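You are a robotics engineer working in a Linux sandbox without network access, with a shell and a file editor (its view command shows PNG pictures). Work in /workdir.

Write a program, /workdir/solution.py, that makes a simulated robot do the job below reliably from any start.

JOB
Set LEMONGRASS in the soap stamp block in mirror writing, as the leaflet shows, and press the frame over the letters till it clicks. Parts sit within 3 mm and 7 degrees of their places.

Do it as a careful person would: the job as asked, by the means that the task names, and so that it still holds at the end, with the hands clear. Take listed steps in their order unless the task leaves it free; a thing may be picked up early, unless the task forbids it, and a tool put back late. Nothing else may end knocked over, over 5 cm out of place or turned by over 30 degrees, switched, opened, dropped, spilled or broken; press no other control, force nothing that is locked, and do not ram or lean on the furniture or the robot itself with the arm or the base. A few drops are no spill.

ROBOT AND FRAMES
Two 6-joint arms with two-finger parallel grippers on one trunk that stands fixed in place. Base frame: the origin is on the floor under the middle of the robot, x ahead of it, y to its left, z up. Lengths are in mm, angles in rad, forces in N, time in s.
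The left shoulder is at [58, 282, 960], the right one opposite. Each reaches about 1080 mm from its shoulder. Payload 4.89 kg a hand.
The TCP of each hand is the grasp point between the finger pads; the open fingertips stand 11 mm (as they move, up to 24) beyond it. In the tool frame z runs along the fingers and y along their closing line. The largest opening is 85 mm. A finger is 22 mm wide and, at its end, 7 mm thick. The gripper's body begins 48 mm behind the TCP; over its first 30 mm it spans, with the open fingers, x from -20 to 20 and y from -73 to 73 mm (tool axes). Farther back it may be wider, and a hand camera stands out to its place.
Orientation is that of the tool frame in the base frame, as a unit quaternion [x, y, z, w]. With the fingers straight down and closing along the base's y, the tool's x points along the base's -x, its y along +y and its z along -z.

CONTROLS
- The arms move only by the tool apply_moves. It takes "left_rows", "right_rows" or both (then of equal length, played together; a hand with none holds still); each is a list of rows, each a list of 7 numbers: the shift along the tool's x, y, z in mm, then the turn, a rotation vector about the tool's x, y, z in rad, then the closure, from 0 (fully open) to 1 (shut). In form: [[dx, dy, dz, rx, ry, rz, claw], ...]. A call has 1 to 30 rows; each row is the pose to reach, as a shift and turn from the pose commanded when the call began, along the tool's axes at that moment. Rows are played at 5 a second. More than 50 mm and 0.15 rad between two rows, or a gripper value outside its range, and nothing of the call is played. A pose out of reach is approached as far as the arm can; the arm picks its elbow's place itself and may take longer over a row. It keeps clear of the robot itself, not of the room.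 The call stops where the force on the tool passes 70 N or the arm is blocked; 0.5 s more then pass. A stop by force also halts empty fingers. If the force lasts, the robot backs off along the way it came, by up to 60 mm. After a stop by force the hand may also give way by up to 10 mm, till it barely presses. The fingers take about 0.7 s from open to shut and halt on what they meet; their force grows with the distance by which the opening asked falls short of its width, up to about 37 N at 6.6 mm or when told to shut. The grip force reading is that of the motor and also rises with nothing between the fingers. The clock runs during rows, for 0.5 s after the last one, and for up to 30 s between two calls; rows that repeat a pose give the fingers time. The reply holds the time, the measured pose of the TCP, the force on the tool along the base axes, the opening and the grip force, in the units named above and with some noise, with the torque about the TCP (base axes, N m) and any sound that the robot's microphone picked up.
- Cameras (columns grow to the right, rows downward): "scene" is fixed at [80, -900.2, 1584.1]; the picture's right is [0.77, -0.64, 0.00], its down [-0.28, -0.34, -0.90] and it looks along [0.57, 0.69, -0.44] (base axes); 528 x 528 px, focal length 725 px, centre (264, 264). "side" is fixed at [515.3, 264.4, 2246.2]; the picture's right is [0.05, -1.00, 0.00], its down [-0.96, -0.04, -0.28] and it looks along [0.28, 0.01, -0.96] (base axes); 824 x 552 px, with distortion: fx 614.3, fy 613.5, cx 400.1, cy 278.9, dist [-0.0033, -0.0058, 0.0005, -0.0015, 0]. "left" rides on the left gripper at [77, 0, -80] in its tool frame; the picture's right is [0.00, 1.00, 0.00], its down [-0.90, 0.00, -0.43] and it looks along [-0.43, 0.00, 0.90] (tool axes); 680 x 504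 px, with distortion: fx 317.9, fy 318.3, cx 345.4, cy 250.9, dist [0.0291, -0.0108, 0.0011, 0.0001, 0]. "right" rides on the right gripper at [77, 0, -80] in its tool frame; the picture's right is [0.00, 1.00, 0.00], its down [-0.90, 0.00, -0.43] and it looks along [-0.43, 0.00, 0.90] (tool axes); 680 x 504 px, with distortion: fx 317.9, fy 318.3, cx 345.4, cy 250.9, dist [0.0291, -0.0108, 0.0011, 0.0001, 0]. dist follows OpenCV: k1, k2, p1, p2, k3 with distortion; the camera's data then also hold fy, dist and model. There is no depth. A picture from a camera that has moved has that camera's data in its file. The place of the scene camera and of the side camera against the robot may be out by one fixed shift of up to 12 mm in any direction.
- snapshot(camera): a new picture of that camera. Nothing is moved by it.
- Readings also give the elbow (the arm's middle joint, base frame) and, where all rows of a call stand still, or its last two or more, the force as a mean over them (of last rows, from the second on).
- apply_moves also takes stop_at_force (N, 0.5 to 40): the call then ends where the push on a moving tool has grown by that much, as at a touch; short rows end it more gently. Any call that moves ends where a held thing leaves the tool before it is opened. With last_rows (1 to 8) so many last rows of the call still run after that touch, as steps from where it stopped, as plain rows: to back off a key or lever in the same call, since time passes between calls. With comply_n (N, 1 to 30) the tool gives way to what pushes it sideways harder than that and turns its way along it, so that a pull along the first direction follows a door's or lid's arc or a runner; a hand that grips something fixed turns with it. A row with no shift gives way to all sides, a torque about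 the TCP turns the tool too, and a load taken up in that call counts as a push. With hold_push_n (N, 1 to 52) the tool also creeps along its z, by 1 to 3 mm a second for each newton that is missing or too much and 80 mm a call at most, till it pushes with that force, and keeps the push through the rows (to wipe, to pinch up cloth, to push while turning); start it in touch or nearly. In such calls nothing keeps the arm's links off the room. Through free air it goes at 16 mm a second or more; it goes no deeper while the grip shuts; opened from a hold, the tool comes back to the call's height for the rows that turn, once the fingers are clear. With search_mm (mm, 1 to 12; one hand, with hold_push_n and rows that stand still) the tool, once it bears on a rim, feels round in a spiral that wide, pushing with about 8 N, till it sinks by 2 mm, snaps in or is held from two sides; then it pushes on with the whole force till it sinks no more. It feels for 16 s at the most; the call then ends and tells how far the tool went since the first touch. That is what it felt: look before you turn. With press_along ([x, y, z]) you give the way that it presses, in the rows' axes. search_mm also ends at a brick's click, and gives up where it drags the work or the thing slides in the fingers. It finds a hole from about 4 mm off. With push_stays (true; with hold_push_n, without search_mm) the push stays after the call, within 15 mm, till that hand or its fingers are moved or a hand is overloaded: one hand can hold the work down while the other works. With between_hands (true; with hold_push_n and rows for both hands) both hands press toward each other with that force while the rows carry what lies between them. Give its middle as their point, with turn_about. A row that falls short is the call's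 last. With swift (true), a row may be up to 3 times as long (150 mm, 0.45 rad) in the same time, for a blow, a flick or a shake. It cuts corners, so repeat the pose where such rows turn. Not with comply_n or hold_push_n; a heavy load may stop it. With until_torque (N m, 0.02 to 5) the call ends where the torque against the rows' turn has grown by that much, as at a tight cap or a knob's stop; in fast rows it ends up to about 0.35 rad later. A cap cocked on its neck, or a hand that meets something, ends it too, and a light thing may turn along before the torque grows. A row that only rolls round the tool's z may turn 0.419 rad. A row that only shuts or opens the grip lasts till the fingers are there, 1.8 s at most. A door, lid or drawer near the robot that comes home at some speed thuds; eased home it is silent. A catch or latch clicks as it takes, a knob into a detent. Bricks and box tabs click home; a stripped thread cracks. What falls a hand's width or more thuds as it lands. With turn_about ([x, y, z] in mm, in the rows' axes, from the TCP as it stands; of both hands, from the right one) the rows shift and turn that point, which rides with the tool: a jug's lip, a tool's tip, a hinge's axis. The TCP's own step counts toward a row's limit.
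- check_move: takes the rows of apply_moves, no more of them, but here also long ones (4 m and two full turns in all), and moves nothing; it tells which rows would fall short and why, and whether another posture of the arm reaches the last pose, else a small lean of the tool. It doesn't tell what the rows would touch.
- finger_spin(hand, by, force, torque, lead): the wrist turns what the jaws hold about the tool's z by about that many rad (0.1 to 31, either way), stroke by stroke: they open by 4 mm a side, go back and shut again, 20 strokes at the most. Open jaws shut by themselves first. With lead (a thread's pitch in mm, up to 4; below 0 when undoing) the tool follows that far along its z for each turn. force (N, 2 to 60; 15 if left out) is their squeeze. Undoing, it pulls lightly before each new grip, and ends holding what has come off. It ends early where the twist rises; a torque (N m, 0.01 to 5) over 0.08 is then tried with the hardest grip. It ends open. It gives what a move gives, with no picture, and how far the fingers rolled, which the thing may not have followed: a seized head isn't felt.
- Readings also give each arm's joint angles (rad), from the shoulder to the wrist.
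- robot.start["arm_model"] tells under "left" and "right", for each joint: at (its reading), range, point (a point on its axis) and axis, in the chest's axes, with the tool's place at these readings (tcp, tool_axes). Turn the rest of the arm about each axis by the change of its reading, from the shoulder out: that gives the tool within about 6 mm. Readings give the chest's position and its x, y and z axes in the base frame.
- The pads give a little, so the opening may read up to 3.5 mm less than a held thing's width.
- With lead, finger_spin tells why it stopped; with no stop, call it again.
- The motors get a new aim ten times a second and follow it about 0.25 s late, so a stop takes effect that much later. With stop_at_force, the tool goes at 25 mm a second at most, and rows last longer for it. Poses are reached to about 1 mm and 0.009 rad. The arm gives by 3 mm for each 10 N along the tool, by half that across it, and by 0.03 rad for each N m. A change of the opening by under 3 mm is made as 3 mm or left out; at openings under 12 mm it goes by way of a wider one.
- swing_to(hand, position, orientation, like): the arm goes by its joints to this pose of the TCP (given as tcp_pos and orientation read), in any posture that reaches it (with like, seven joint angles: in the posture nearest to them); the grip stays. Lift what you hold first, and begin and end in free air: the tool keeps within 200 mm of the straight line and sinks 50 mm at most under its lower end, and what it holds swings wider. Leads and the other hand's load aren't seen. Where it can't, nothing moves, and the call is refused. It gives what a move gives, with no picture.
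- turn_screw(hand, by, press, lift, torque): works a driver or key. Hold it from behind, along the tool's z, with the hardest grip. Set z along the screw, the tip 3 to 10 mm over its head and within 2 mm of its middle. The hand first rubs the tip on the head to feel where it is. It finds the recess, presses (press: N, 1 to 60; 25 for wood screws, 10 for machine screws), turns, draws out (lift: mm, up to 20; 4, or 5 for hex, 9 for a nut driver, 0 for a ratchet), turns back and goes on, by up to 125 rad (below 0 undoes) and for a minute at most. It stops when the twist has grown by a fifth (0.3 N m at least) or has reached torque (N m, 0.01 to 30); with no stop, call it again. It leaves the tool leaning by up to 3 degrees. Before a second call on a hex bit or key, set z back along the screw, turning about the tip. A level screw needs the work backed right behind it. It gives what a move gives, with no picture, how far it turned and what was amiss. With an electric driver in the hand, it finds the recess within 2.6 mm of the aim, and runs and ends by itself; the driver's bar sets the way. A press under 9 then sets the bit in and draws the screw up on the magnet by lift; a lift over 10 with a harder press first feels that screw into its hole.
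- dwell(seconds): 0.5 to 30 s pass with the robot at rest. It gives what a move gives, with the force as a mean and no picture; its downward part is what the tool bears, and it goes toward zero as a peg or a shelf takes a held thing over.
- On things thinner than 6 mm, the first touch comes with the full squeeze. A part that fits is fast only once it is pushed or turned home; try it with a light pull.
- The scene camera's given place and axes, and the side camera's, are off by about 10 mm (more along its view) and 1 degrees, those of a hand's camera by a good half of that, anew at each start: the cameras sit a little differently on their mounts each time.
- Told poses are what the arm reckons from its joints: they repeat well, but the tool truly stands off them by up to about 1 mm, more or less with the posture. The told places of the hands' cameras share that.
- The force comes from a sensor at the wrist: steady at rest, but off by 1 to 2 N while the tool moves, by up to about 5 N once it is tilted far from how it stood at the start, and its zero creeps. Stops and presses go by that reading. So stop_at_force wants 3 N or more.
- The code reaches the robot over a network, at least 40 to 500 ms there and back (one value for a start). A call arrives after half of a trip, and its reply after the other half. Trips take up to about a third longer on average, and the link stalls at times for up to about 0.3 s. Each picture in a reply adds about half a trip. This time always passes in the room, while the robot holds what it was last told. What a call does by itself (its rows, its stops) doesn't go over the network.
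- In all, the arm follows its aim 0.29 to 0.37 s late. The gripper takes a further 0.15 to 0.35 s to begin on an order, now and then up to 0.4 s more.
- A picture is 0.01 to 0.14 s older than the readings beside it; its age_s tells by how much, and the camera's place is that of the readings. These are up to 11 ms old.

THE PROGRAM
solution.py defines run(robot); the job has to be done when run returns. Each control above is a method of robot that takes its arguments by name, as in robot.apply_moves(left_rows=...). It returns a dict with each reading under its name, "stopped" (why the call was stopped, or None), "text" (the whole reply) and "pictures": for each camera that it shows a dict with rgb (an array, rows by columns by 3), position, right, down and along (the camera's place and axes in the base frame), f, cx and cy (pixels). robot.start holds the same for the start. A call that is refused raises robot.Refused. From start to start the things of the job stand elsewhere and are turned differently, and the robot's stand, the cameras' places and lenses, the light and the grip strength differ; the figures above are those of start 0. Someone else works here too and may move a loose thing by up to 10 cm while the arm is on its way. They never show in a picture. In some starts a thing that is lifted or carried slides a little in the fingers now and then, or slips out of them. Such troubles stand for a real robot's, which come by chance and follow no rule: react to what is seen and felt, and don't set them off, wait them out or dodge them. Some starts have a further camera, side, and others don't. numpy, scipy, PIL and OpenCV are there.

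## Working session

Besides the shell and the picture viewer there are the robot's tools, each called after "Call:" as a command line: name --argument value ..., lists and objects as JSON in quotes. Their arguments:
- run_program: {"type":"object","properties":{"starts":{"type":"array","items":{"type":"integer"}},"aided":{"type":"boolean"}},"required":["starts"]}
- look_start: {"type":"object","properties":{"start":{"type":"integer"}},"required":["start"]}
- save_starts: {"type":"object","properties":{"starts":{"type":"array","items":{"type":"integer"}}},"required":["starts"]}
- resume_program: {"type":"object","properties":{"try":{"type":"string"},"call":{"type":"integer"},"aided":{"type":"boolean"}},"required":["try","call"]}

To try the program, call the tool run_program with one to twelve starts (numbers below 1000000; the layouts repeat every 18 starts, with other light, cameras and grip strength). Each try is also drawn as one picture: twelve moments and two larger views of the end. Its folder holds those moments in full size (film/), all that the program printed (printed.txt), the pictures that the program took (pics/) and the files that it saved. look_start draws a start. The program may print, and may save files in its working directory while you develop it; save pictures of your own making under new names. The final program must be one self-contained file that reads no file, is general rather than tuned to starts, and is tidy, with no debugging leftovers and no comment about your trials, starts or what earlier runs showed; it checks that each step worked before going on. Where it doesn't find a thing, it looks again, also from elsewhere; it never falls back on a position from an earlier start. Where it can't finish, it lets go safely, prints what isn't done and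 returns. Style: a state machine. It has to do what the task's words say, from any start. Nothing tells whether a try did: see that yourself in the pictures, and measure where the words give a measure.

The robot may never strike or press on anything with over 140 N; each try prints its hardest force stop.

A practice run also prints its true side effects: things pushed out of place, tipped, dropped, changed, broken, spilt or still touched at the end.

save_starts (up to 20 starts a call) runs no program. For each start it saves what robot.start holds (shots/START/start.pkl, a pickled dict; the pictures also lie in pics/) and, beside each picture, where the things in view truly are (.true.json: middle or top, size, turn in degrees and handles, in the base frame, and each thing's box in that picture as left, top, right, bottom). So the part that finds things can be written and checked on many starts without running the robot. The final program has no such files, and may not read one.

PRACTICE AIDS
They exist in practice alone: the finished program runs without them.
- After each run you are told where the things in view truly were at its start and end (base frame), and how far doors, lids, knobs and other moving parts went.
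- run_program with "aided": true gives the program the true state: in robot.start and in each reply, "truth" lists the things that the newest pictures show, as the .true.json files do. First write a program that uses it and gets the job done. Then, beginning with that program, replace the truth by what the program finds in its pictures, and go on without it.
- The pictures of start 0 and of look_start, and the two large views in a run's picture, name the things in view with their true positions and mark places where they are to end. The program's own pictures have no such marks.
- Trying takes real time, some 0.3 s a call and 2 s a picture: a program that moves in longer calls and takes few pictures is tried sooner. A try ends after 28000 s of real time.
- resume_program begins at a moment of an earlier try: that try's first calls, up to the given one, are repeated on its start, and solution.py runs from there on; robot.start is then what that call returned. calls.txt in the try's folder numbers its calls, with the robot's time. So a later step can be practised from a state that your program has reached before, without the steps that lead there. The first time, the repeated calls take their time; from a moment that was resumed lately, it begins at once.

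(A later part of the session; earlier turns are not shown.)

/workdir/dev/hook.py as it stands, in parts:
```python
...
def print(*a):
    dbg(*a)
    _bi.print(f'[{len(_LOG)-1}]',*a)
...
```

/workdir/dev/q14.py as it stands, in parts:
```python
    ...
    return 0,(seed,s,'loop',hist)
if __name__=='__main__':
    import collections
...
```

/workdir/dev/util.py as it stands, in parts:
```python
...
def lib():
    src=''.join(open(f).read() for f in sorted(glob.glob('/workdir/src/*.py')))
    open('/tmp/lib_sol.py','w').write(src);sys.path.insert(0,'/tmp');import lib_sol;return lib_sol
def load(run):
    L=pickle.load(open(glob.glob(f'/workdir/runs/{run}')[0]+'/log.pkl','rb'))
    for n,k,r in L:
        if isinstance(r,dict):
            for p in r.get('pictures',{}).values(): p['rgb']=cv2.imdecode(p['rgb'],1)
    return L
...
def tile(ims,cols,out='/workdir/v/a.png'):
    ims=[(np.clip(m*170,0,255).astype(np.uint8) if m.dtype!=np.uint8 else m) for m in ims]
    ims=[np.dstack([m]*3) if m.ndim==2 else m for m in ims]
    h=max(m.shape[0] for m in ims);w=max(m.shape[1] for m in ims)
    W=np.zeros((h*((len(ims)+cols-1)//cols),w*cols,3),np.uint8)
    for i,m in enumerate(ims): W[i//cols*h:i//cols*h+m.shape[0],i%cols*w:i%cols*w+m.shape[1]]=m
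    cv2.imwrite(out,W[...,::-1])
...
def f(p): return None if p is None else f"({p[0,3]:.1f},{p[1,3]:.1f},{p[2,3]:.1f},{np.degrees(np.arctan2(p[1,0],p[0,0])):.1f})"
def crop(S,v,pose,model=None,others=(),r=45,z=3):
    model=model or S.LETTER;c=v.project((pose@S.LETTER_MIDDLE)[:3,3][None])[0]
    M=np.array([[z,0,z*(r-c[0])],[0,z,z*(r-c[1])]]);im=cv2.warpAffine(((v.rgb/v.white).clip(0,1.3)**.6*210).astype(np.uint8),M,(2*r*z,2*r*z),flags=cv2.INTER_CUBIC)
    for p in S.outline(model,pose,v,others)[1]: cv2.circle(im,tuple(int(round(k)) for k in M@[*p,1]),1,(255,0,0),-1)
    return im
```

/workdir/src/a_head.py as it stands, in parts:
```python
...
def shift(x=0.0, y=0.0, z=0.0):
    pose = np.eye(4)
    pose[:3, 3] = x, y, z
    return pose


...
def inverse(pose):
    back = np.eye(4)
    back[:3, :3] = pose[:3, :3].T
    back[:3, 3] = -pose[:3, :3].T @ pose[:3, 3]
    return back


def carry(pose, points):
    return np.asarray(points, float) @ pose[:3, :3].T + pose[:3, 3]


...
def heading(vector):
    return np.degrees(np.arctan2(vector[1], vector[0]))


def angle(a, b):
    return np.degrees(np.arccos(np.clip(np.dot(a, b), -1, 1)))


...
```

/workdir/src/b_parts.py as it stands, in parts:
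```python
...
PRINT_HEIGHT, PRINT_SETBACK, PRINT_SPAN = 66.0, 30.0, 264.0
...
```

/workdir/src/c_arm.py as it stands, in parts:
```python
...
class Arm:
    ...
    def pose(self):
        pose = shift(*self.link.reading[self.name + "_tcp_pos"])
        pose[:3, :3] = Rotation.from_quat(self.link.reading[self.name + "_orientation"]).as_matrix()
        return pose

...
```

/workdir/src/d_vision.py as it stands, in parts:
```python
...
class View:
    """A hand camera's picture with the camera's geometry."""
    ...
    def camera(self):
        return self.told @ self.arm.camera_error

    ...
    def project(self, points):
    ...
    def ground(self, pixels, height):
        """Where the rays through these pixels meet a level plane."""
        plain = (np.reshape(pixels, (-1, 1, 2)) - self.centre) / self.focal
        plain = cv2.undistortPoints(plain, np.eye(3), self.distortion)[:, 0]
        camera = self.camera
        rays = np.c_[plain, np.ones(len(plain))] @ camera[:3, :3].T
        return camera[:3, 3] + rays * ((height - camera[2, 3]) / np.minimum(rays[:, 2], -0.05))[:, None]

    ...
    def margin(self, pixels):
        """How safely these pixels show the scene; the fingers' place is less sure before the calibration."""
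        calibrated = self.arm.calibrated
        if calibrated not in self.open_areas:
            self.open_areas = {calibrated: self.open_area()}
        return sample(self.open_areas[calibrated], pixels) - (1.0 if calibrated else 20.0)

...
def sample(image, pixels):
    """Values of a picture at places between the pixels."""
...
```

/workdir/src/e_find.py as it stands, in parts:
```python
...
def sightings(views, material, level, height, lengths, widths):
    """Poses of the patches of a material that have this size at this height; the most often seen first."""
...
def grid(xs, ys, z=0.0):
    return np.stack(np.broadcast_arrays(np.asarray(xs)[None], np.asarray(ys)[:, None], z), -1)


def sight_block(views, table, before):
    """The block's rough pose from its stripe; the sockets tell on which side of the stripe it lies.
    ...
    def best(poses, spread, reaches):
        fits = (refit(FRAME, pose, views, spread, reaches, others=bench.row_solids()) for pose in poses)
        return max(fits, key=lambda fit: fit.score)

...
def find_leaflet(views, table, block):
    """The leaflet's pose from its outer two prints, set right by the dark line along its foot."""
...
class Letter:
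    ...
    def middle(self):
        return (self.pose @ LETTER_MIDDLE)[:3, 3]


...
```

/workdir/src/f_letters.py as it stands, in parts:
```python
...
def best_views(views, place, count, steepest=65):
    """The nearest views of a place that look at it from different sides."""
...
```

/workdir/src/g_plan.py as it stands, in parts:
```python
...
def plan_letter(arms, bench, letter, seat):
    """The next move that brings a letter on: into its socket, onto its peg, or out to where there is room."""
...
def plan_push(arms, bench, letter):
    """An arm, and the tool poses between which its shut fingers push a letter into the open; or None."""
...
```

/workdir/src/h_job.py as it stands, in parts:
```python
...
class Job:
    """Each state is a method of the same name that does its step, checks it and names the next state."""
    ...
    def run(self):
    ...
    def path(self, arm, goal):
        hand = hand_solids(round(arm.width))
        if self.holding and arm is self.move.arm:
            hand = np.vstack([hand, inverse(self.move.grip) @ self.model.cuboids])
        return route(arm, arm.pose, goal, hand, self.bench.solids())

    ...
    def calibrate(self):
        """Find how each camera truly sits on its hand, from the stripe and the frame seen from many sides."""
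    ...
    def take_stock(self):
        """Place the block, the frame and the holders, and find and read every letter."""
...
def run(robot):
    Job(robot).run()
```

View /workdir/v/ends.png

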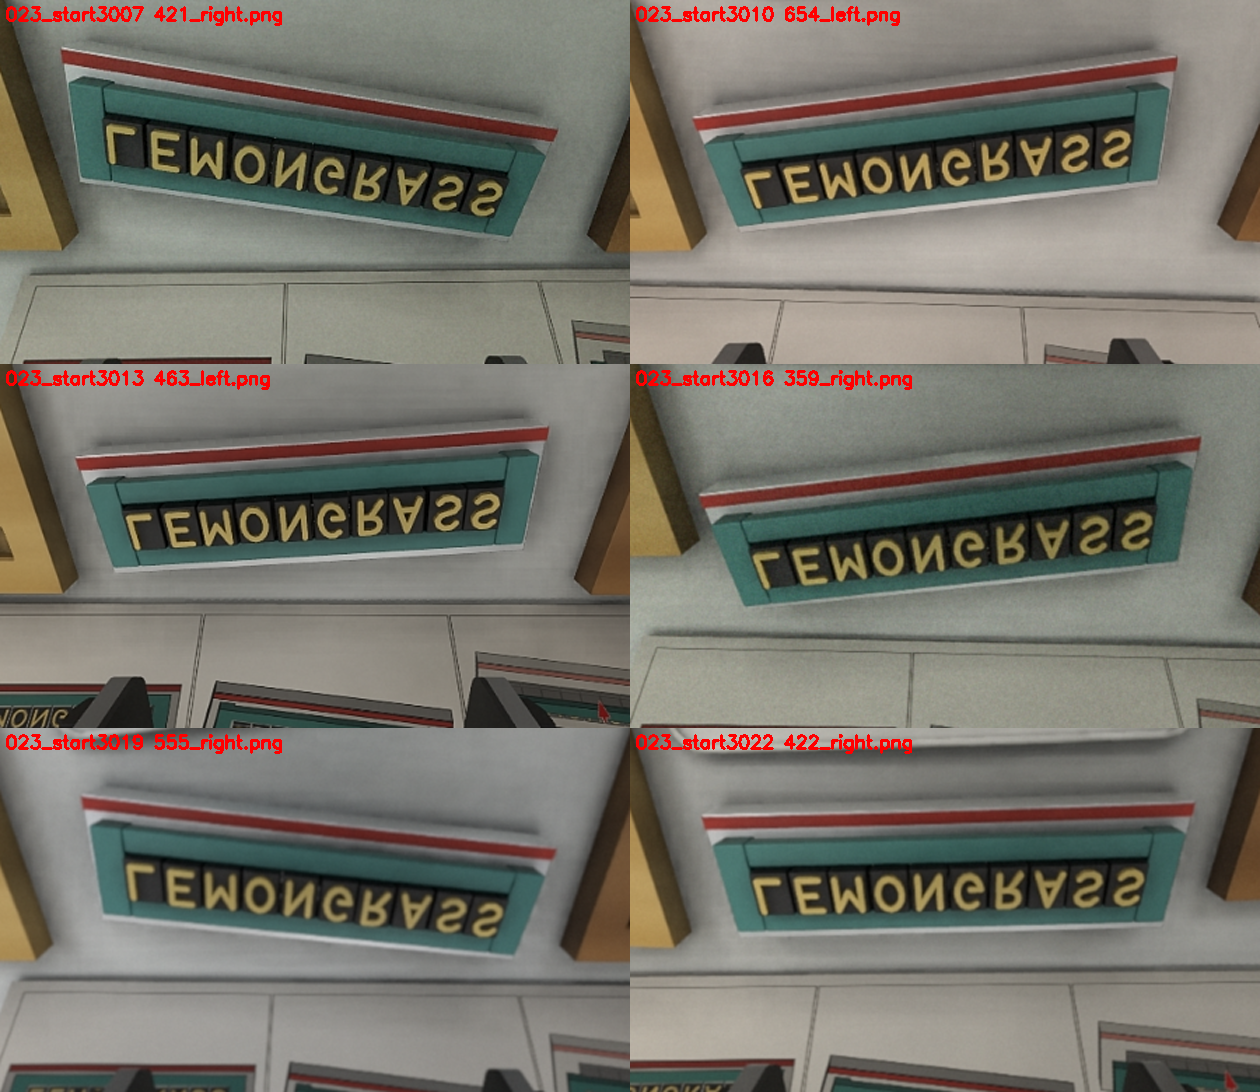

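```bash
cd /workdir && cat runs/023_start3010/pics/$(ls runs/023_start3010/pics | grep left.json | sed -n 3p); echo; cat dev/hook.py; cat dev/q6.py; cat dev/q1.py; ls dev; sed -n '/^def dark_places/,/^def is_set_right/p' solution.py
```

```text
{"position": [498.4, 69.6, 1261.0], "right": [0.0006, 1.0, 0.0034], "down": [0.7924, -0.0025, 0.6099], "along": [0.6099, 0.0023, -0.7924], "f": 317.9, "cx": 345.4, "cy": 250.9, "fy": 318.3, "dist": [0.0291, -0.0108, 0.0011, 0.0001, 0], "model": "radial", "age_s": 0.024}


# ---- development hook: records all calls
import pickle as _pk, time as _tm, builtins as _bi
_LOG=[]
_OUT=open('debug.txt','w')
def _fmt(a):
    if isinstance(a,Fit): return f"<{a.score:.2f} n{a.count} "+' '.join(f'{k:.1f}' for k in a.change*[1,1,1,57.3,57.3,57.3])+'>'
    if isinstance(a,(np.ndarray,tuple)): return '['+' '.join(f'{k:.2f}' if abs(k)<1 and isinstance(a,tuple) else f'{k:.1f}' for k in a)+']'
    if isinstance(a,float): return f'{a:.1f}'
    return str(a)
def dbg(*a): _bi.print(f'[{len(_LOG)-1}]',*map(_fmt,a),file=_OUT,flush=True)
def print(*a):
    dbg(*a)
    _bi.print(f'[{len(_LOG)-1}]',*a)
class _Rec:
    def __init__(s, robot):
        s._r=robot; s.start=robot.start; s.Refused=robot.Refused; _LOG.append(('start',{},s._slim(robot.start)))
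    def _slim(s,r):
        if not isinstance(r,dict): return r
        r=dict(r)
        if 'pictures' in r: r['pictures']={c:dict(p,rgb=cv2.imencode('.png',p['rgb'])[1]) for c,p in r['pictures'].items() if c in('left','right')}
        return r
    def __getattr__(s,n):
        def f(**k):
            r=getattr(s._r,n)(**k); _LOG.append((n,k,s._slim(r))); return r
        return f
MOST_TROUBLES=6
def run(robot):
    job=Job(_Rec(robot))
    try: job.run()
    finally:
        _pk.dump(_LOG,open('log.pkl','wb')); _pk.dump({a.name:a.camera_error for a in job.arms},open('cal.pkl','wb'))
        _bi.print('cpu',round(_tm.process_time()),'pics',sum(l[0]=='snapshot' for l in _LOG))
# show views of a place: run first last x y z
from util import *
S=lib();from lib_sol import *
r=sys.argv[1];L=load(r);link,arms,V=views(S,L);cal=pickle.load(open(f'/workdir/runs/{r}/cal.pkl','rb'))
for a in arms.values(): a.camera_error=cal[a.name];a.calibrated=True
p=np.array(list(map(float,sys.argv[4:7])));W=[v for i,v in V.items() if int(sys.argv[2])<=i<=int(sys.argv[3])]
ims=[];rr=int(os.environ.get('R',100));z=400/2/rr
for v in best_views(W,p,3):
    c=v.project(p[None])[0];ims.append(cv2.warpAffine(((v.rgb/v.white).clip(0,1.3)**.7*215).clip(0,255).astype(np.uint8),np.array([[z,0,z*(rr-c[0])],[0,z,z*(rr-c[1])]]),(400,400),flags=cv2.INTER_CUBIC))
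tile(ims,3)
import sys;sys.path.insert(0,'/workdir/dev')
from util import *
L=pickle.load(open('/workdir/runs/'+sys.argv[1]+'/log.pkl','rb'))
for i in range(int(sys.argv[2]),int(sys.argv[3])+1):
    n,k,r=L[i]
    if n=='snapshot': print(i,'snap');continue
    h='left' if 'left_rows' in k else 'right'
    rows=np.array(k[h+'_rows'])
    extra=[l for l in r['text'].split('\n') if not l.startswith(('t:','left','right','chest'))]
    print(i,h[0],len(rows),rows[-1][[0,1,2,6]],{a:b for a,b in k.items() if 'rows' not in a},'t',r['t'],r[h+'_tcp_pos'],r[h+'_ft_force'],r[h+'_torque'],r[h+'_width'],[e[:200] for e in extra])
base.py
bench0.pkl
bench11.pkl
bench12.pkl
bench14.pkl
bench15.pkl
bench3.pkl
bench6.pkl
ed.py
ends.py
hook.py
m1.py
m2.py
m3.py
m4.py
m5.py
meas.py
par8.pkl
q1.py
q10.py
q11.py
q12.py
q13.py
q14.py
q15.py
q16.py
q17.py
q18.py
q2.py
q3.py
q4.py
q5.py
q6.py
q7.py
q8.py
q9.py
s1.py
s10.py
s11.py
s2.py
s3.py
s4.py
s5.py
s6.py
s7.py
s8.py
s9.py
t_drop.py
t_inv.py
t_survey.py
util.py
def dark_places(views, bench):
    """Places where all pictures show something of a letter's size that is not yet known."""
    xs, ys = np.arange(bench.edge, bench.leaflet[0, 3] + 70, 2.5), np.arange(-520, 520, 2.5)
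    places = grid(xs, ys)
    places[..., 2] = bench.support(places)
    votes = cv2.GaussianBlur(mean_seen(gather(views, "ink", places + 10 * Z), 0), (0, 0), 1.6)
    behind = carry(inverse(bench.leaflet), places)
    votes[(abs(behind[..., 0]) < 205) & (behind[..., 1] > 10)] = 0
    for letter in bench.letters:
        votes[np.linalg.norm(places - letter.middle, axis=2) < 21] = 0
    found = []
    while votes.max() > 0.6 and len(found) < 16:
        distances = np.linalg.norm(places[..., :2] - places.reshape(-1, 3)[votes.argmax(), :2], axis=2)
        weights = (distances < 13) * (votes - 0.45).clip(0)
        found.append(np.r_[np.tensordot(weights, places[..., :2]) / weights.sum(), places[distances == 0][0, 2]])
        votes[np.linalg.norm(places[..., :2] - found[-1][:2], axis=2) < 19] = 0
        votes[distances < 13] = 0
    return found


def is_set_right(name, pose, block, index):
```

```bash
cd /workdir && cat dev/util.py | head -70; cat dev/q18.py; ls runs/022_start3006/pics | grep png | head -60 | tr '\n' ' '; ls shots | head -30 | tr '\n' ' '
```

```text
import sys,pickle,glob,numpy as np,cv2,types,os
np.set_printoptions(precision=2,suppress=True,linewidth=170)
def lib():
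    src=''.join(open(f).read() for f in sorted(glob.glob('/workdir/src/*.py')))
    open('/tmp/lib_sol.py','w').write(src);sys.path.insert(0,'/tmp');import lib_sol;return lib_sol
def load(run):
    L=pickle.load(open(glob.glob(f'/workdir/runs/{run}')[0]+'/log.pkl','rb'))
    for n,k,r in L:
        if isinstance(r,dict):
            for p in r.get('pictures',{}).values(): p['rgb']=cv2.imdecode(p['rgb'],1)
    return L
def views(S,L):
    link=S.Link(types.SimpleNamespace(start=L[0][2]));arms={n:S.Arm(link,n) for n in('left','right')};out={}
    for i,(n,k,r) in enumerate(L):
        if n=='apply_moves': link.reading=r
        if n=='snapshot' and k['camera'] in arms: out[i]=S.View(arms[k['camera']],r['pictures'][k['camera']])
    return link,arms,out
def truth(s):
    import json
    th={}
    for f in glob.glob(f'/workdir/shots/{s%18}/pics/*.true.json'):
        for t in json.load(open(f))['things']: th[(t['name'],tuple(t['centre']))]=t
    return list(th.values())
def tile(ims,cols,out='/workdir/v/a.png'):
    ims=[(np.clip(m*170,0,255).astype(np.uint8) if m.dtype!=np.uint8 else m) for m in ims]
    ims=[np.dstack([m]*3) if m.ndim==2 else m for m in ims]
    h=max(m.shape[0] for m in ims);w=max(m.shape[1] for m in ims)
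    W=np.zeros((h*((len(ims)+cols-1)//cols),w*cols,3),np.uint8)
    for i,m in enumerate(ims): W[i//cols*h:i//cols*h+m.shape[0],i%cols*w:i%cols*w+m.shape[1]]=m
    cv2.imwrite(out,W[...,::-1])
def setup(S,run):
    L=load(run);link,arms,V=views(S,L);V=list(V.values());B=S.Bench()
    B.block=S.sight_block(V[:6],900,None);B.frame=S.sight_frames(V[:6],904,B.block)[0];zs=[]
    for a in arms.values():
        own=[v for v in V if v.arm is a][:8]
        F=S.adjust([S.Fit(S.STRIPE,B.block,(20,20,15,0,0,9)),S.Fit(S.FRAME,B.frame,(20,20,15,0,0,9))],own,(18,14,10,7,5,3,2,2),a)
        a.calibrated=True;B.block,B.frame=F[0].pose,F[1].pose;zs.append(B.block[2,3])
    B.table=np.mean(zs)-20;B.tray=B.frame
    B.holders=S.find_holders(V,B.table);B.leaflet=S.find_leaflet(V,B.table,B.block);B.edge=S.find_edge(V,B.table,B.frame[0,3])
    return link,arms,V,B
def f(p): return None if p is None else f"({p[0,3]:.1f},{p[1,3]:.1f},{p[2,3]:.1f},{np.degrees(np.arctan2(p[1,0],p[0,0])):.1f})"
def crop(S,v,pose,model=None,others=(),r=45,z=3):
    model=model or S.LETTER;c=v.project((pose@S.LETTER_MIDDLE)[:3,3][None])[0]
    M=np.array([[z,0,z*(r-c[0])],[0,z,z*(r-c[1])]]);im=cv2.warpAffine(((v.rgb/v.white).clip(0,1.3)**.6*210).astype(np.uint8),M,(2*r*z,2*r*z),flags=cv2.INTER_CUBIC)
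    for p in S.outline(model,pose,v,others)[1]: cv2.circle(im,tuple(int(round(k)) for k in M@[*p,1]),1,(255,0,0),-1)
    return im
from util import *
S=lib();from lib_sol import *
for r in sys.argv[1:]:
    L=load(r);link,arms,V=views(S,L);del L;W=[v for i,v in V.items() if i<=51 and v.width>80];V0=list(V.values())
    blk=sight_block(V0[:6],900,None);fr=sight_frames(V0[:6],904,blk)[0];zs=[];out=[]
    def fit(a,hs):
        global blk,fr
        own=[v for v in V0 if v.arm is a][:8]
        F=adjust([Fit(STRIPE,blk,(20,20,hs,0,0,9)),Fit(FRAME,fr,(20,20,15,0,0,9))],own,(18,14,10,7,5,3,2,2),a)
        a.calibrated=True;blk,fr=F[0].pose,F[1].pose;out.append(f'{a.name[0]} {f(blk)} {F[0].score:.2f} {F[1].score:.2f}')
    def mixed(): return f'mixed {refit(STRIPE,blk,W,(8,8,0,0,0,4),(8,5,3,2,2)).score:.2f} holders {[round(refit(HOLDER,p,W,(3,3,.5,0,0,2),(3,2)).score,2) for p in find_holders(W,blk[2,3]-20)]}'.replace('np.float64','')
    for a in (arms['right'],arms['left']): fit(a,15);zs.append(blk[2,3])
    blk[2,3]=np.mean(zs);out.append(mixed()+'\n   ')
    for a in (arms['right'],arms['left']): fit(a,0)
    print(r,*out,mixed())
000_left.png 000_right.png 000_scene.png 000_side.png 003_left.png 006_left.png 009_left.png 013_right.png 016_right.png 018_right.png 021_right.png 023_right.png 026_right.png 028_right.png 031_right.png 038_left.png 040_left.png 043_left.png 045_left.png 048_left.png 050_left.png 053_left.png 055_left.png 061_right.png 064_right.png 066_right.png 072_left.png 074_left.png 077_left.png 081_right.png 083_right.png 086_right.png 088_right.png 091_right.png 093_right.png 095_right.png 098_right.png 100_right.png 104_right.png 112_right.png 121_right.png 123_right.png 125_right.png 132_left.png 140_left.png 148_left.png 150_left.png 152_left.png 158_right.png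 167_right.png 175_right.png 177_right.png 179_right.png 186_left.png 194_left.png 202_left.png 204_left.png 206_left.png 212_left.png 214_left.png 0 1 10 11 12 13 14 15 16 17 2 3 4 5 6 7 8 9 
```

```bash
cd /workdir/dev && cat > r1.py <<'E'
# offline replay from a run's pictures
from util import *
import json
S=lib();from lib_sol import *
S.dbg=lambda *a:None
def picviews(run,job):
    out={}
    c,s=np.cos(np.radians(25.5)),np.sin(np.radians(25.5))
    cam=shift(77,0,-80);cam[:3,:3]=np.array([[0,1,0],[-c,0,-s],[-s,0,c]]).T
    for p in sorted(glob.glob(f'/workdir/runs/{run}/pics/*.png')):
        n,name=os.path.basename(p)[:-4].split('_')
        if name not in('left','right') or int(n)==0: continue
        pic=json.load(open(p[:-3]+'json'));pic['rgb']=cv2.imread(p)[...,::-1]
        arm=job.arms[name=='right']
        v=View(arm,pic);v.tool=v.told@inverse(cam);v.width=85.0;out[int(n)]=v
    return out
def mkjob(run):
    st=pickle.load(open(f'/workdir/shots/{int(run.split("start")[1])%18}/start.pkl','rb'))
    job=Job(types.SimpleNamespace(start=st));V=picviews(run,job);L=list(V.values())
    job.look_at=lambda *a,**k:[];job.look_around=lambda *a,**k:[]
    B=job.bench;B.block=sight_block(L[:6],900,None);B.leaflet=find_leaflet(L[:6],900,B.block)
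    job.views=L[:16];job.calibrate()
    return job,V
def report(job):
    B=job.bench
    print('leaflet',f(B.leaflet),'edge',B.edge)
    for l in B.letters: print(' ',l.name,l.middle.round(),round(angle(l.pose[:3,2],Z)),round(heading(l.pose[:3,2])),'seated'*l.seated,'holder'*l.in_holder)
if __name__=='__main__':
    job,V=mkjob(sys.argv[1])
    for i,v in V.items():
        if int(sys.argv[2])<=i<=int(sys.argv[3]): print(i,v.arm.name[0],v.ground(np.array([[345.,190.]]),910)[0].round(),v.tool[:3,3].round())
E
python r1.py 022_start3006 1 260
```

```text
3 l [676. 288. 910.] [ 590.  289. 1200.]
6 l [675.  68. 910.] [ 589.   70. 1199.]
9 l [863.  67. 910.] [ 590.   70. 1200.]
13 r [ 678. -284.  910.] [ 590. -290. 1198.]
16 r [677. -61. 910.] [ 590.  -70. 1200.]
18 r [859. -65. 910.] [ 590.  -71. 1199.]
21 r [736.  12. 910.] [ 742.   40. 1053.]
23 r [739.  15. 910.] [ 725.   -9. 1063.]
26 r [744.  14. 910.] [ 769.    7. 1043.]
28 r [748.  10. 910.] [ 759.   -8. 1009.]
31 r [747.   5. 910.] [ 741.    1. 1055.]
38 l [742.   7. 910.] [ 743.  -23. 1052.]
40 l [745.   7. 910.] [ 726.   24. 1063.]
43 l [745.   8. 910.] [ 772.    9. 1043.]
45 l [742.   9. 910.] [ 761.   23. 1008.]
48 l [742.  10. 910.] [ 744.   14. 1056.]
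50 l [779. 226. 910.] [ 782.  236. 1036.]
53 l [782. 224. 910.] [ 792.  224. 1037.]
55 l [780. 221. 910.] [ 782.  211. 1037.]
61 r [ 789. -198.  910.] [ 783. -208. 1036.]
64 r [ 785. -189.  910.] [ 794. -196. 1036.]
66 r [ 775. -187.  910.] [ 783. -182. 1036.]
72 l [766. 140. 910.] [ 771.  159. 1012.]
74 l [766. 140. 910.] [ 787.  139. 1011.]
77 l [767. 140. 910.] [ 771.  119. 1012.]
81 r [647. -87. 910.] [ 659.  -72. 1009.]
83 r [655. -82. 910.] [ 672.  -89. 1010.]
86 r [660. -91. 910.] [ 658. -109. 1011.]
88 r [ 871. -286.  910.] [ 858. -262. 1047.]
91 r [ 867. -277.  910.] [ 884. -284. 1011.]
93 r [ 859. -279.  910.] [ 859. -306. 1047.]
95 r [ 764. -301.  910.] [ 776. -286. 1011.]
98 r [ 774. -298.  910.] [ 792. -305. 1011.]
100 r [ 778. -306.  910.] [ 776. -325. 1011.]
104 r [ 732. -234.  910.] [ 783. -327.  975.]
112 r [ 660. -139.  910.] [ 645. -127.  984.]
121 r [ 663. -147.  910.] [ 662. -168. 1001.]
123 r [ 660. -137.  910.] [ 681. -144. 1000.]
125 r [ 651. -139.  910.] [ 663. -120. 1001.]
132 l [787.  89. 910.] [760. 138. 985.]
140 l [603. 169. 910.] [658. 184. 985.]
148 l [657. 179. 910.] [663. 155. 998.]
150 l [657. 181. 910.] [682. 180. 999.]
152 l [656. 180. 910.] [663. 205. 998.]
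158 r [567. -66. 910.] [672. -94. 982.]
167 r [ 649. -191.  910.] [ 656. -224.  979.]
175 r [ 651. -192.  910.] [ 663. -173. 1001.]
177 r [ 660. -191.  910.] [ 682. -198. 1001.]
179 r [ 665. -200.  910.] [ 663. -223. 1000.]
186 l [655.  79. 910.] [656. 196. 975.]
194 l [653. 172. 910.] [649. 162. 977.]
202 l [656. 181. 910.] [ 663.  204. 1002.]
204 l [657. 180. 910.] [ 681.  180. 1001.]
206 l [656. 180. 910.] [ 662.  155. 1000.]
212 l [640. 291. 910.] [ 540.  290. 1229.]
214 l [641.  68. 910.] [ 540.   69. 1230.]
216 l [848.  67. 910.] [ 540.   71. 1230.]
218 l [791. -10. 910.] [ 791.   23. 1098.]
223 r [ 641. -283.  910.] [ 539. -290. 1229.]
225 r [643. -62. 910.] [ 539.  -70. 1230.]
227 r [850. -62. 910.] [ 540.  -71. 1230.]
229 r [784.   3. 910.] [ 791.  -34. 1097.]
234 l [782. 224. 910.] [ 787.  214. 1037.]
236 l [783. 223. 910.] [ 792.  224. 1039.]
238 l [780. 226. 910.] [ 786.  234. 1038.]
244 r [790.   3. 910.] [ 799.    6. 1039.]
246 r [800.   2. 910.] [ 806.   -5. 1040.]
248 r [802.  -8. 910.] [ 799.  -18. 1039.]
250 r [ 789. -197.  910.] [ 786. -207. 1036.]
252 r [ 786. -189.  910.] [ 794. -195. 1037.]
254 r [ 777. -186.  910.] [ 787. -184. 1036.]
258 l [656. 182. 910.] [ 665.  163. 1011.]
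260 l [656. 181. 910.] [ 676.  181. 1011.]
```

```bash
cd /workdir/dev && cat > r2.py <<'E'
from r1 import *
run=sys.argv[1];job,V=mkjob(run);a,b=map(int,sys.argv[2:4]);p=np.array(list(map(float,sys.argv[4:7])))
job.views=[v for i,v in V.items() if a<=i<=b];job.letters_set=0
job.take_stock();report(job);B=job.bench
near=[l for l in B.letters if np.linalg.norm(l.middle-p)<25]
ims=[]
for v in best_views(job.views,p,4):
    ims.append(crop(S,v,near[0].pose if near else shift(*p-[0,0,14]),r=60,z=3))
tile(ims,4)
for l in near:
    mv=plan_letter(job.arms,B,l,None);print('plan',mv and (mv.arm.name,f(mv.goal),mv.width,angle((mv.pose@mv.grip)[:3,2],-Z)))
    ps=plan_push(job.arms,B,l);print('push',ps and (ps[0].name,f(ps[1]),f(ps[2])))
pickle.dump(([l.pose for l in B.letters],B.block,B.frame,B.tray,B.leaflet,B.holders,B.edge,B.table),open('/tmp/b.pkl','wb'))
E
python r2.py 022_start3006 1 100 876 -292 907
```

```text
leaflet (877.3,-97.8,899.3,-96.0) edge 606.2731443351719
  A [ 751. -150.  923.] 0 -49  holder
  S [ 807. -195.  924.] 0 -48  holder
  P [ 751. -240.  924.] 0 -47  holder
  R [747. 266. 924.] 0 48  holder
  T [803. 270. 924.] 0 48  holder
  S [751. 221. 924.] 0 48  holder
  E [807. 225. 924.] 0 47  holder
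  O [810. 180. 924.] 0 49  holder
  None [ 772. -309.  906.] 90 -57  
  None [766. 137. 910.] 101 -166  
  None [651. -90. 910.] 102 -11  
  None [ 876. -292.  906.] 87 -52  
plan None
push None
```

View /workdir/v/a.png

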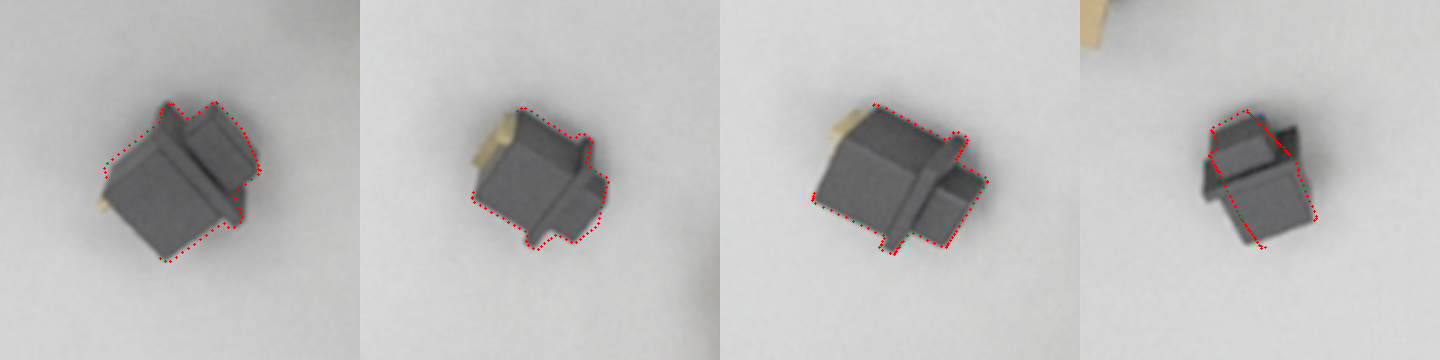

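```bash
cd /workdir/dev && cat > r3.py <<'E'
from r1 import *
run=sys.argv[1];job,V=mkjob(run);a,b=map(int,sys.argv[2:4]);B=job.bench
print('after survey',f(B.leaflet),'block',f(B.block))
W=[v for i,v in V.items() if a<=i<=b]
for p in sightings(W,"teal",0.08,B.table+PRINT_HEIGHT,(92,128),(15,48)): print('print',f(p))
for i,v in V.items():
    if a<=i<=b:
        q=sightings([v],"teal",0.08,B.table+PRINT_HEIGHT,(92,128),(15,48))
        if q: print(i,[f(p) for p in q])
lf=find_leaflet(W,B.table,B.block);print(f(lf))
ims=[]
for v in [W[2],W[5]]:
    im=v.rgb.copy()
    for q in v.project(carry(lf,[(x,0,0) for x in range(-218,219,6)])): cv2.circle(im,tuple(map(int,q)),1,(255,0,0),-1)
    ims.append(im)
tile(ims,2)
E
python r3.py 022_start3006 1 66
```

```text
after survey (863.8,31.9,900.0,-89.0) block (792.3,-5.3,919.3,-86.9)
print (908.9,33.6,965.3,-94.6)
print (892.2,-100.4,965.3,-88.7)
print (894.5,168.1,965.3,-101.7)
print (696.2,28.0,965.3,-97.5)
print (885.5,-232.7,965.3,-68.9)
print (1014.1,-568.5,965.3,-50.1)
3 ['(894.5,167.0,965.3,-101.7)']
6 ['(894.7,168.1,965.3,-100.4)', '(909.6,32.6,965.3,-101.1)']
9 ['(892.2,-100.4,965.3,-87.9)', '(894.4,168.5,965.3,-101.7)', '(911.4,33.6,965.3,-102.5)']
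16 ['(892.9,-103.6,965.3,-89.1)', '(909.5,35.1,965.3,-100.3)', '(1014.1,-568.5,965.3,-50.1)']
18 ['(891.5,-103.7,965.3,-88.7)', '(910.4,35.4,965.3,-102.2)']
21 ['(906.8,38.1,965.3,-98.8)']
23 ['(914.6,52.1,965.3,-101.1)']
26 ['(908.3,37.0,965.3,-101.2)']
28 ['(696.2,28.0,965.3,-97.5)', '(891.9,-95.0,965.3,-88.6)']
31 ['(885.5,-232.7,965.3,-68.9)', '(905.4,18.3,965.3,-99.2)']
38 ['(896.1,-93.1,965.3,-88.8)', '(906.3,22.9,965.3,-98.4)']
43 ['(909.9,37.6,965.3,-100.0)']
45 ['(890.2,138.4,965.3,-102.5)']
50 ['(897.0,179.4,965.3,-98.4)']
53 ['(895.7,32.5,965.3,-94.6)']
55 ['(908.9,23.0,965.3,-99.2)']
66 ['(904.6,23.7,965.3,-98.5)']
(877.3,-97.8,899.3,-96.0)
```

View /workdir/v/a.png

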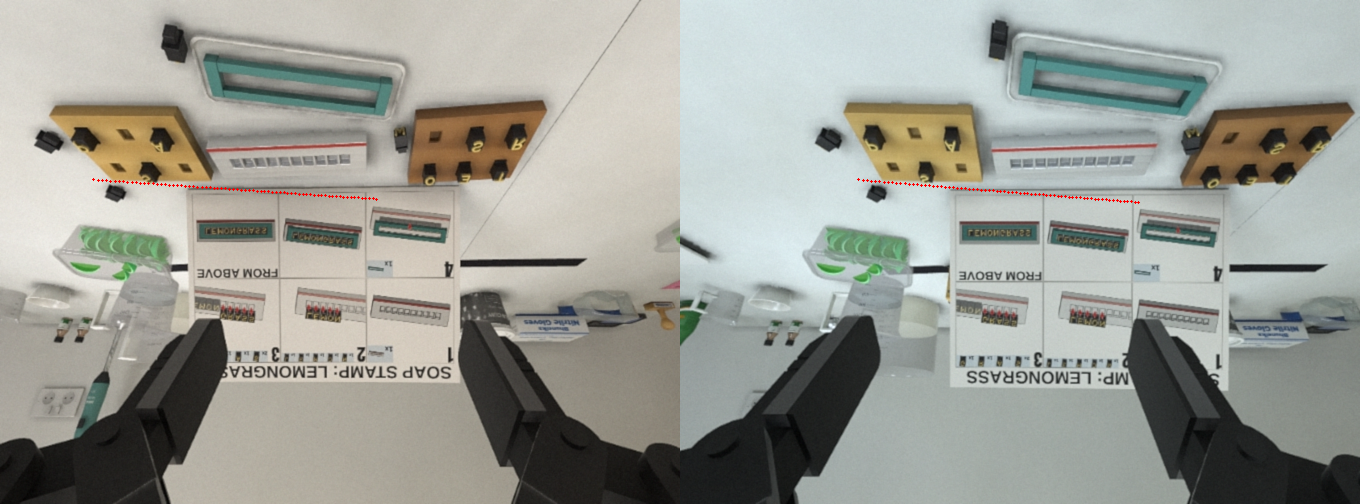

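```bash
cd /workdir/dev && python r1.py 023_start3010 1 520 | awk '{print $1,$2,$3,$4,$5,$6}' | tr -d '[]' | awk '{printf "%s%s(%d,%d) ", $1,$2,$3,$4}' | fold -w 200; echo; python r3.py 023_start3010 1 66 | grep -v "^[0-9]"
```

```text
4l(675,292) 6l(675,74) 8l(858,73) 13r(669,-293) 15r(669,-71) 17r(852,-73) 20r(737,54) 23r(736,55) 25r(733,56) 28r(732,60) 30r(735,61) 36l(735,61) 38l(738,63) 41l(735,66) 43l(732,66) 46l(731,64) 48l(78
2,278) 51l(788,274) 53l(789,268) 59r(779,-145) 62r(778,-146) 64r(780,-149) 68l(877,322) 71l(882,324) 73l(884,319) 76l(703,266) 78l(702,271) 81l(697,270) 88r(672,-174) 90r(669,-178) 93r(675,-181) 95r(8
39,-269) 97r(835,-266) 100r(837,-261) 103r(750,-107) 112r(761,3) 120r(788,14) 124r(896,-195) 133r(657,-104) 142r(656,-93) 144r(653,-91) 146r(654,-87) 152l(866,324) 159l(638,296) 162l(643,72) 164l(840,
73) 166l(790,44) 170r(633,-292) 172r(632,-72) 174r(837,-72) 176r(786,48) 181l(785,277) 183l(791,274) 185l(789,268) 187l(790,45) 190l(793,51) 192l(785,55) 196r(781,-148) 199r(779,-147) 201r(777,-145) 2
06l(934,291) 208l(934,286) 210l(704,269) 212l(702,271) 214l(698,271) 219r(653,-87) 221r(652,-91) 223r(654,-94) 226r(766,-187) 234r(663,-156) 242r(654,-146) 244r(652,-145) 246r(651,-142) 251r(805,275) 
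259r(644,221) 267r(654,231) 269r(654,233) 276l(683,206) 284l(762,18) 292l(789,29) 295l(759,264) 302l(762,34) 310l(789,45) 313l(815,260) 321l(760,49) 328l(787,61) 334r(647,-45) 342r(754,72) 349r(781,84
) 354r(808,-149) 362r(752,96) 369r(778,106) 377l(720,291) 379l(722,73) 381l(909,72) 383l(789,46) 386r(714,-294) 388r(714,-73) 390r(902,-71) 393r(788,49) 397l(791,271) 399l(790,274) 401l(786,276) 403l(
789,54) 405l(792,51) 407l(791,47) 411r(779,-148) 414r(780,-146) 416r(778,-145) 419l(934,290) 421l(933,291) 423l(930,292) 427r(653,-149) 429r(651,-146) 432r(650,-142) 438l(625,294) 440l(625,73) 442l(78
0,74) 444l(789,43) 447r(616,-291) 449r(619,-72) 451r(772,-73) 454r(788,50) 458l(789,266) 460l(789,274) 462l(784,276) 464l(784,55) 466l(792,52) 468l(790,43) 472r(784,-148) 474r(779,-145) 477r(778,-144)
 481l(938,292) 483l(937,287) 487r(653,-140) 489r(650,-145) 491r(654,-148) 496l(892,288) 504l(613,-54) 511l(659,-72) 513l(656,-68) 515l(652,-70) 
after survey (868.9,33.7,900.0,-90.1) block (785.4,48.9,920.0,-83.9)
print (908.7,33.2,966.0,-102.3)
print (886.7,-102.7,966.0,-91.2)
print (899.2,166.5,966.0,-105.4)
print (653.5,-0.3,966.0,-87.2)
print (682.4,75.9,966.0,-86.8)
print (999.4,189.3,966.0,-120.1)
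(867.0,33.1,900.0,-91.7)
```

```bash
cd /workdir/dev && python r2.py 023_start3010 377 432 934 291 907 && python - <<'E'
import cv2,numpy as np
a=cv2.imread('/workdir/v/a.png');b=np.hstack([cv2.imread(f'/workdir/runs/023_start3010/pics/{n}_left.png') for n in (381,421)])
W=max(a.shape[1],b.shape[1]);pad=lambda m:np.pad(m,((0,0),(0,W-m.shape[1]),(0,0)))
cv2.imwrite('/workdir/v/a.png',np.vstack([pad(a),pad(b)]))
E
```

```text
leaflet (865.6,33.3,900.0,-91.5) edge 604.7594602519803
  L [793. -23. 926.] 0 87 seated 
  E [791.  -7. 926.] 0 87 seated 
  M [790.   9. 926.] 0 87 seated 
  O [788.  25. 926.] 0 87 seated 
  N [786.  40. 926.] 0 87 seated 
  G [785.  56. 926.] 0 87 seated 
  A [ 752. -100.  924.] 0 -24  holder
  P [ 752. -190.  924.] 0 -20  holder
  T [815. 313. 924.] 0 64  holder
  S [756. 272. 924.] 0 62  holder
  S [ 654. -144.  914.] 0 -108  
  None [938. 288. 907.] 90 2  
plan None
push None
```

View /workdir/v/a.png

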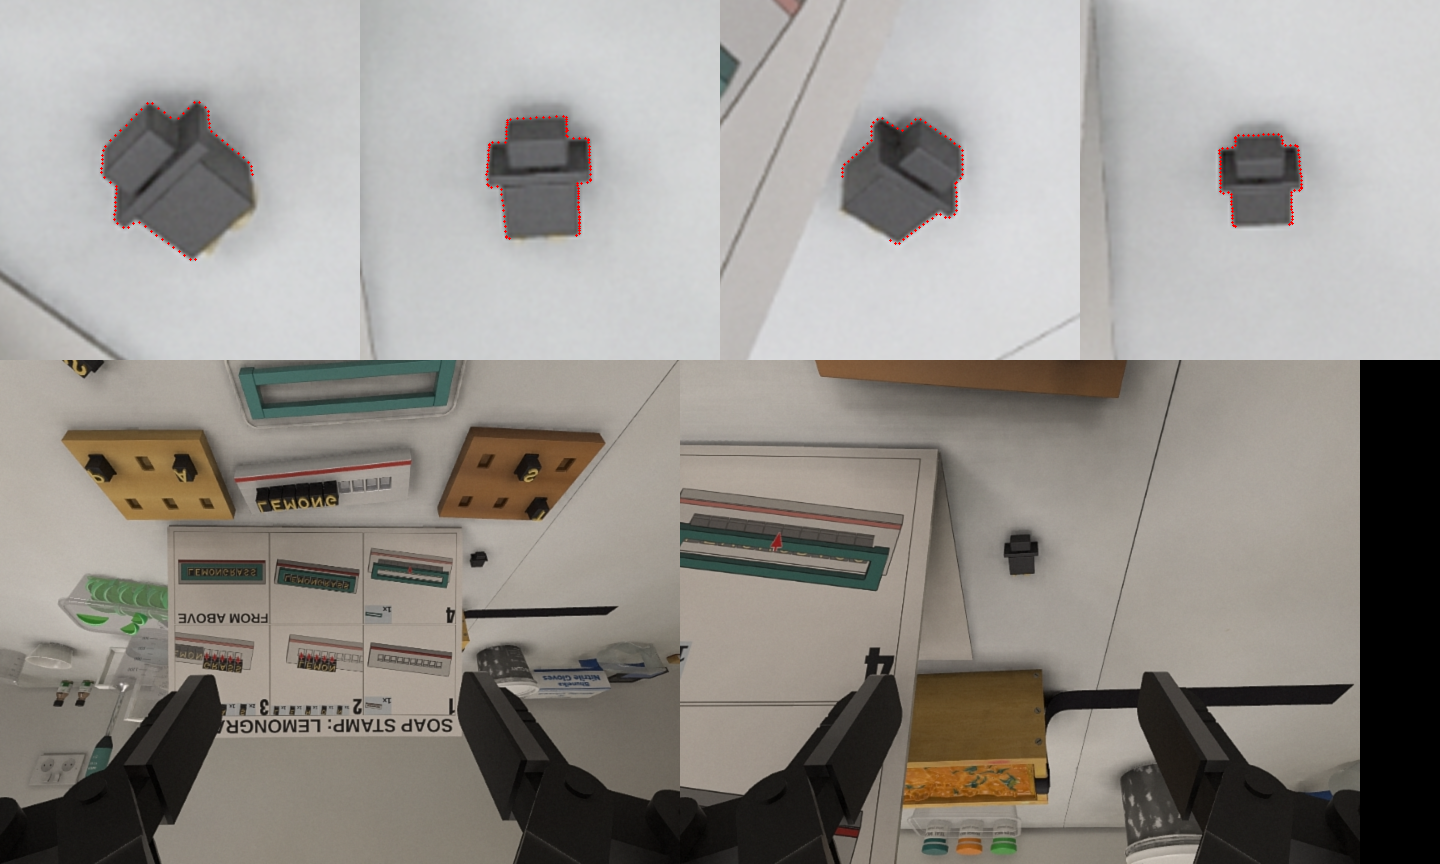

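```bash
cd /workdir/dev && cat > r4.py <<'E'
from r1 import *
ims=[]
for r in sorted(glob.glob('/workdir/runs/02[23]_*')):
    run=os.path.basename(r);job,V=mkjob(run);B=job.bench;W=list(V.values())[:6]
    lf=find_leaflet(W,B.table,B.block)
    pts=carry(lf,grid(np.arange(-540,540,1.6),np.arange(300,-110,-1.6)))
    col=np.zeros(pts.shape,np.float32);best=np.full(pts.shape[:2],1e9)
    for v in W:
        px=v.project(pts);ok=v.margin(px)>3
        d=np.linalg.norm(pts-v.camera[:3,3],axis=2);use=ok&(d<best)
        col[use]=(sample(v.rgb,px)/v.white)[use];best[use]=d[use]
    im=(col.clip(0,1.25)*200).astype(np.uint8)
    for y,c in((0,(255,0,0)),(55,(0,0,255)),(140,(0,160,0))): im[int((300-y)/1.6),::3]=c
    cv2.putText(im,run[-4:]+' '+f(lf),(5,250),0,0.45,(255,0,0),1);ims.append(im)
tile(ims,2)
E
python r4.py
```

```text
(no output)
```

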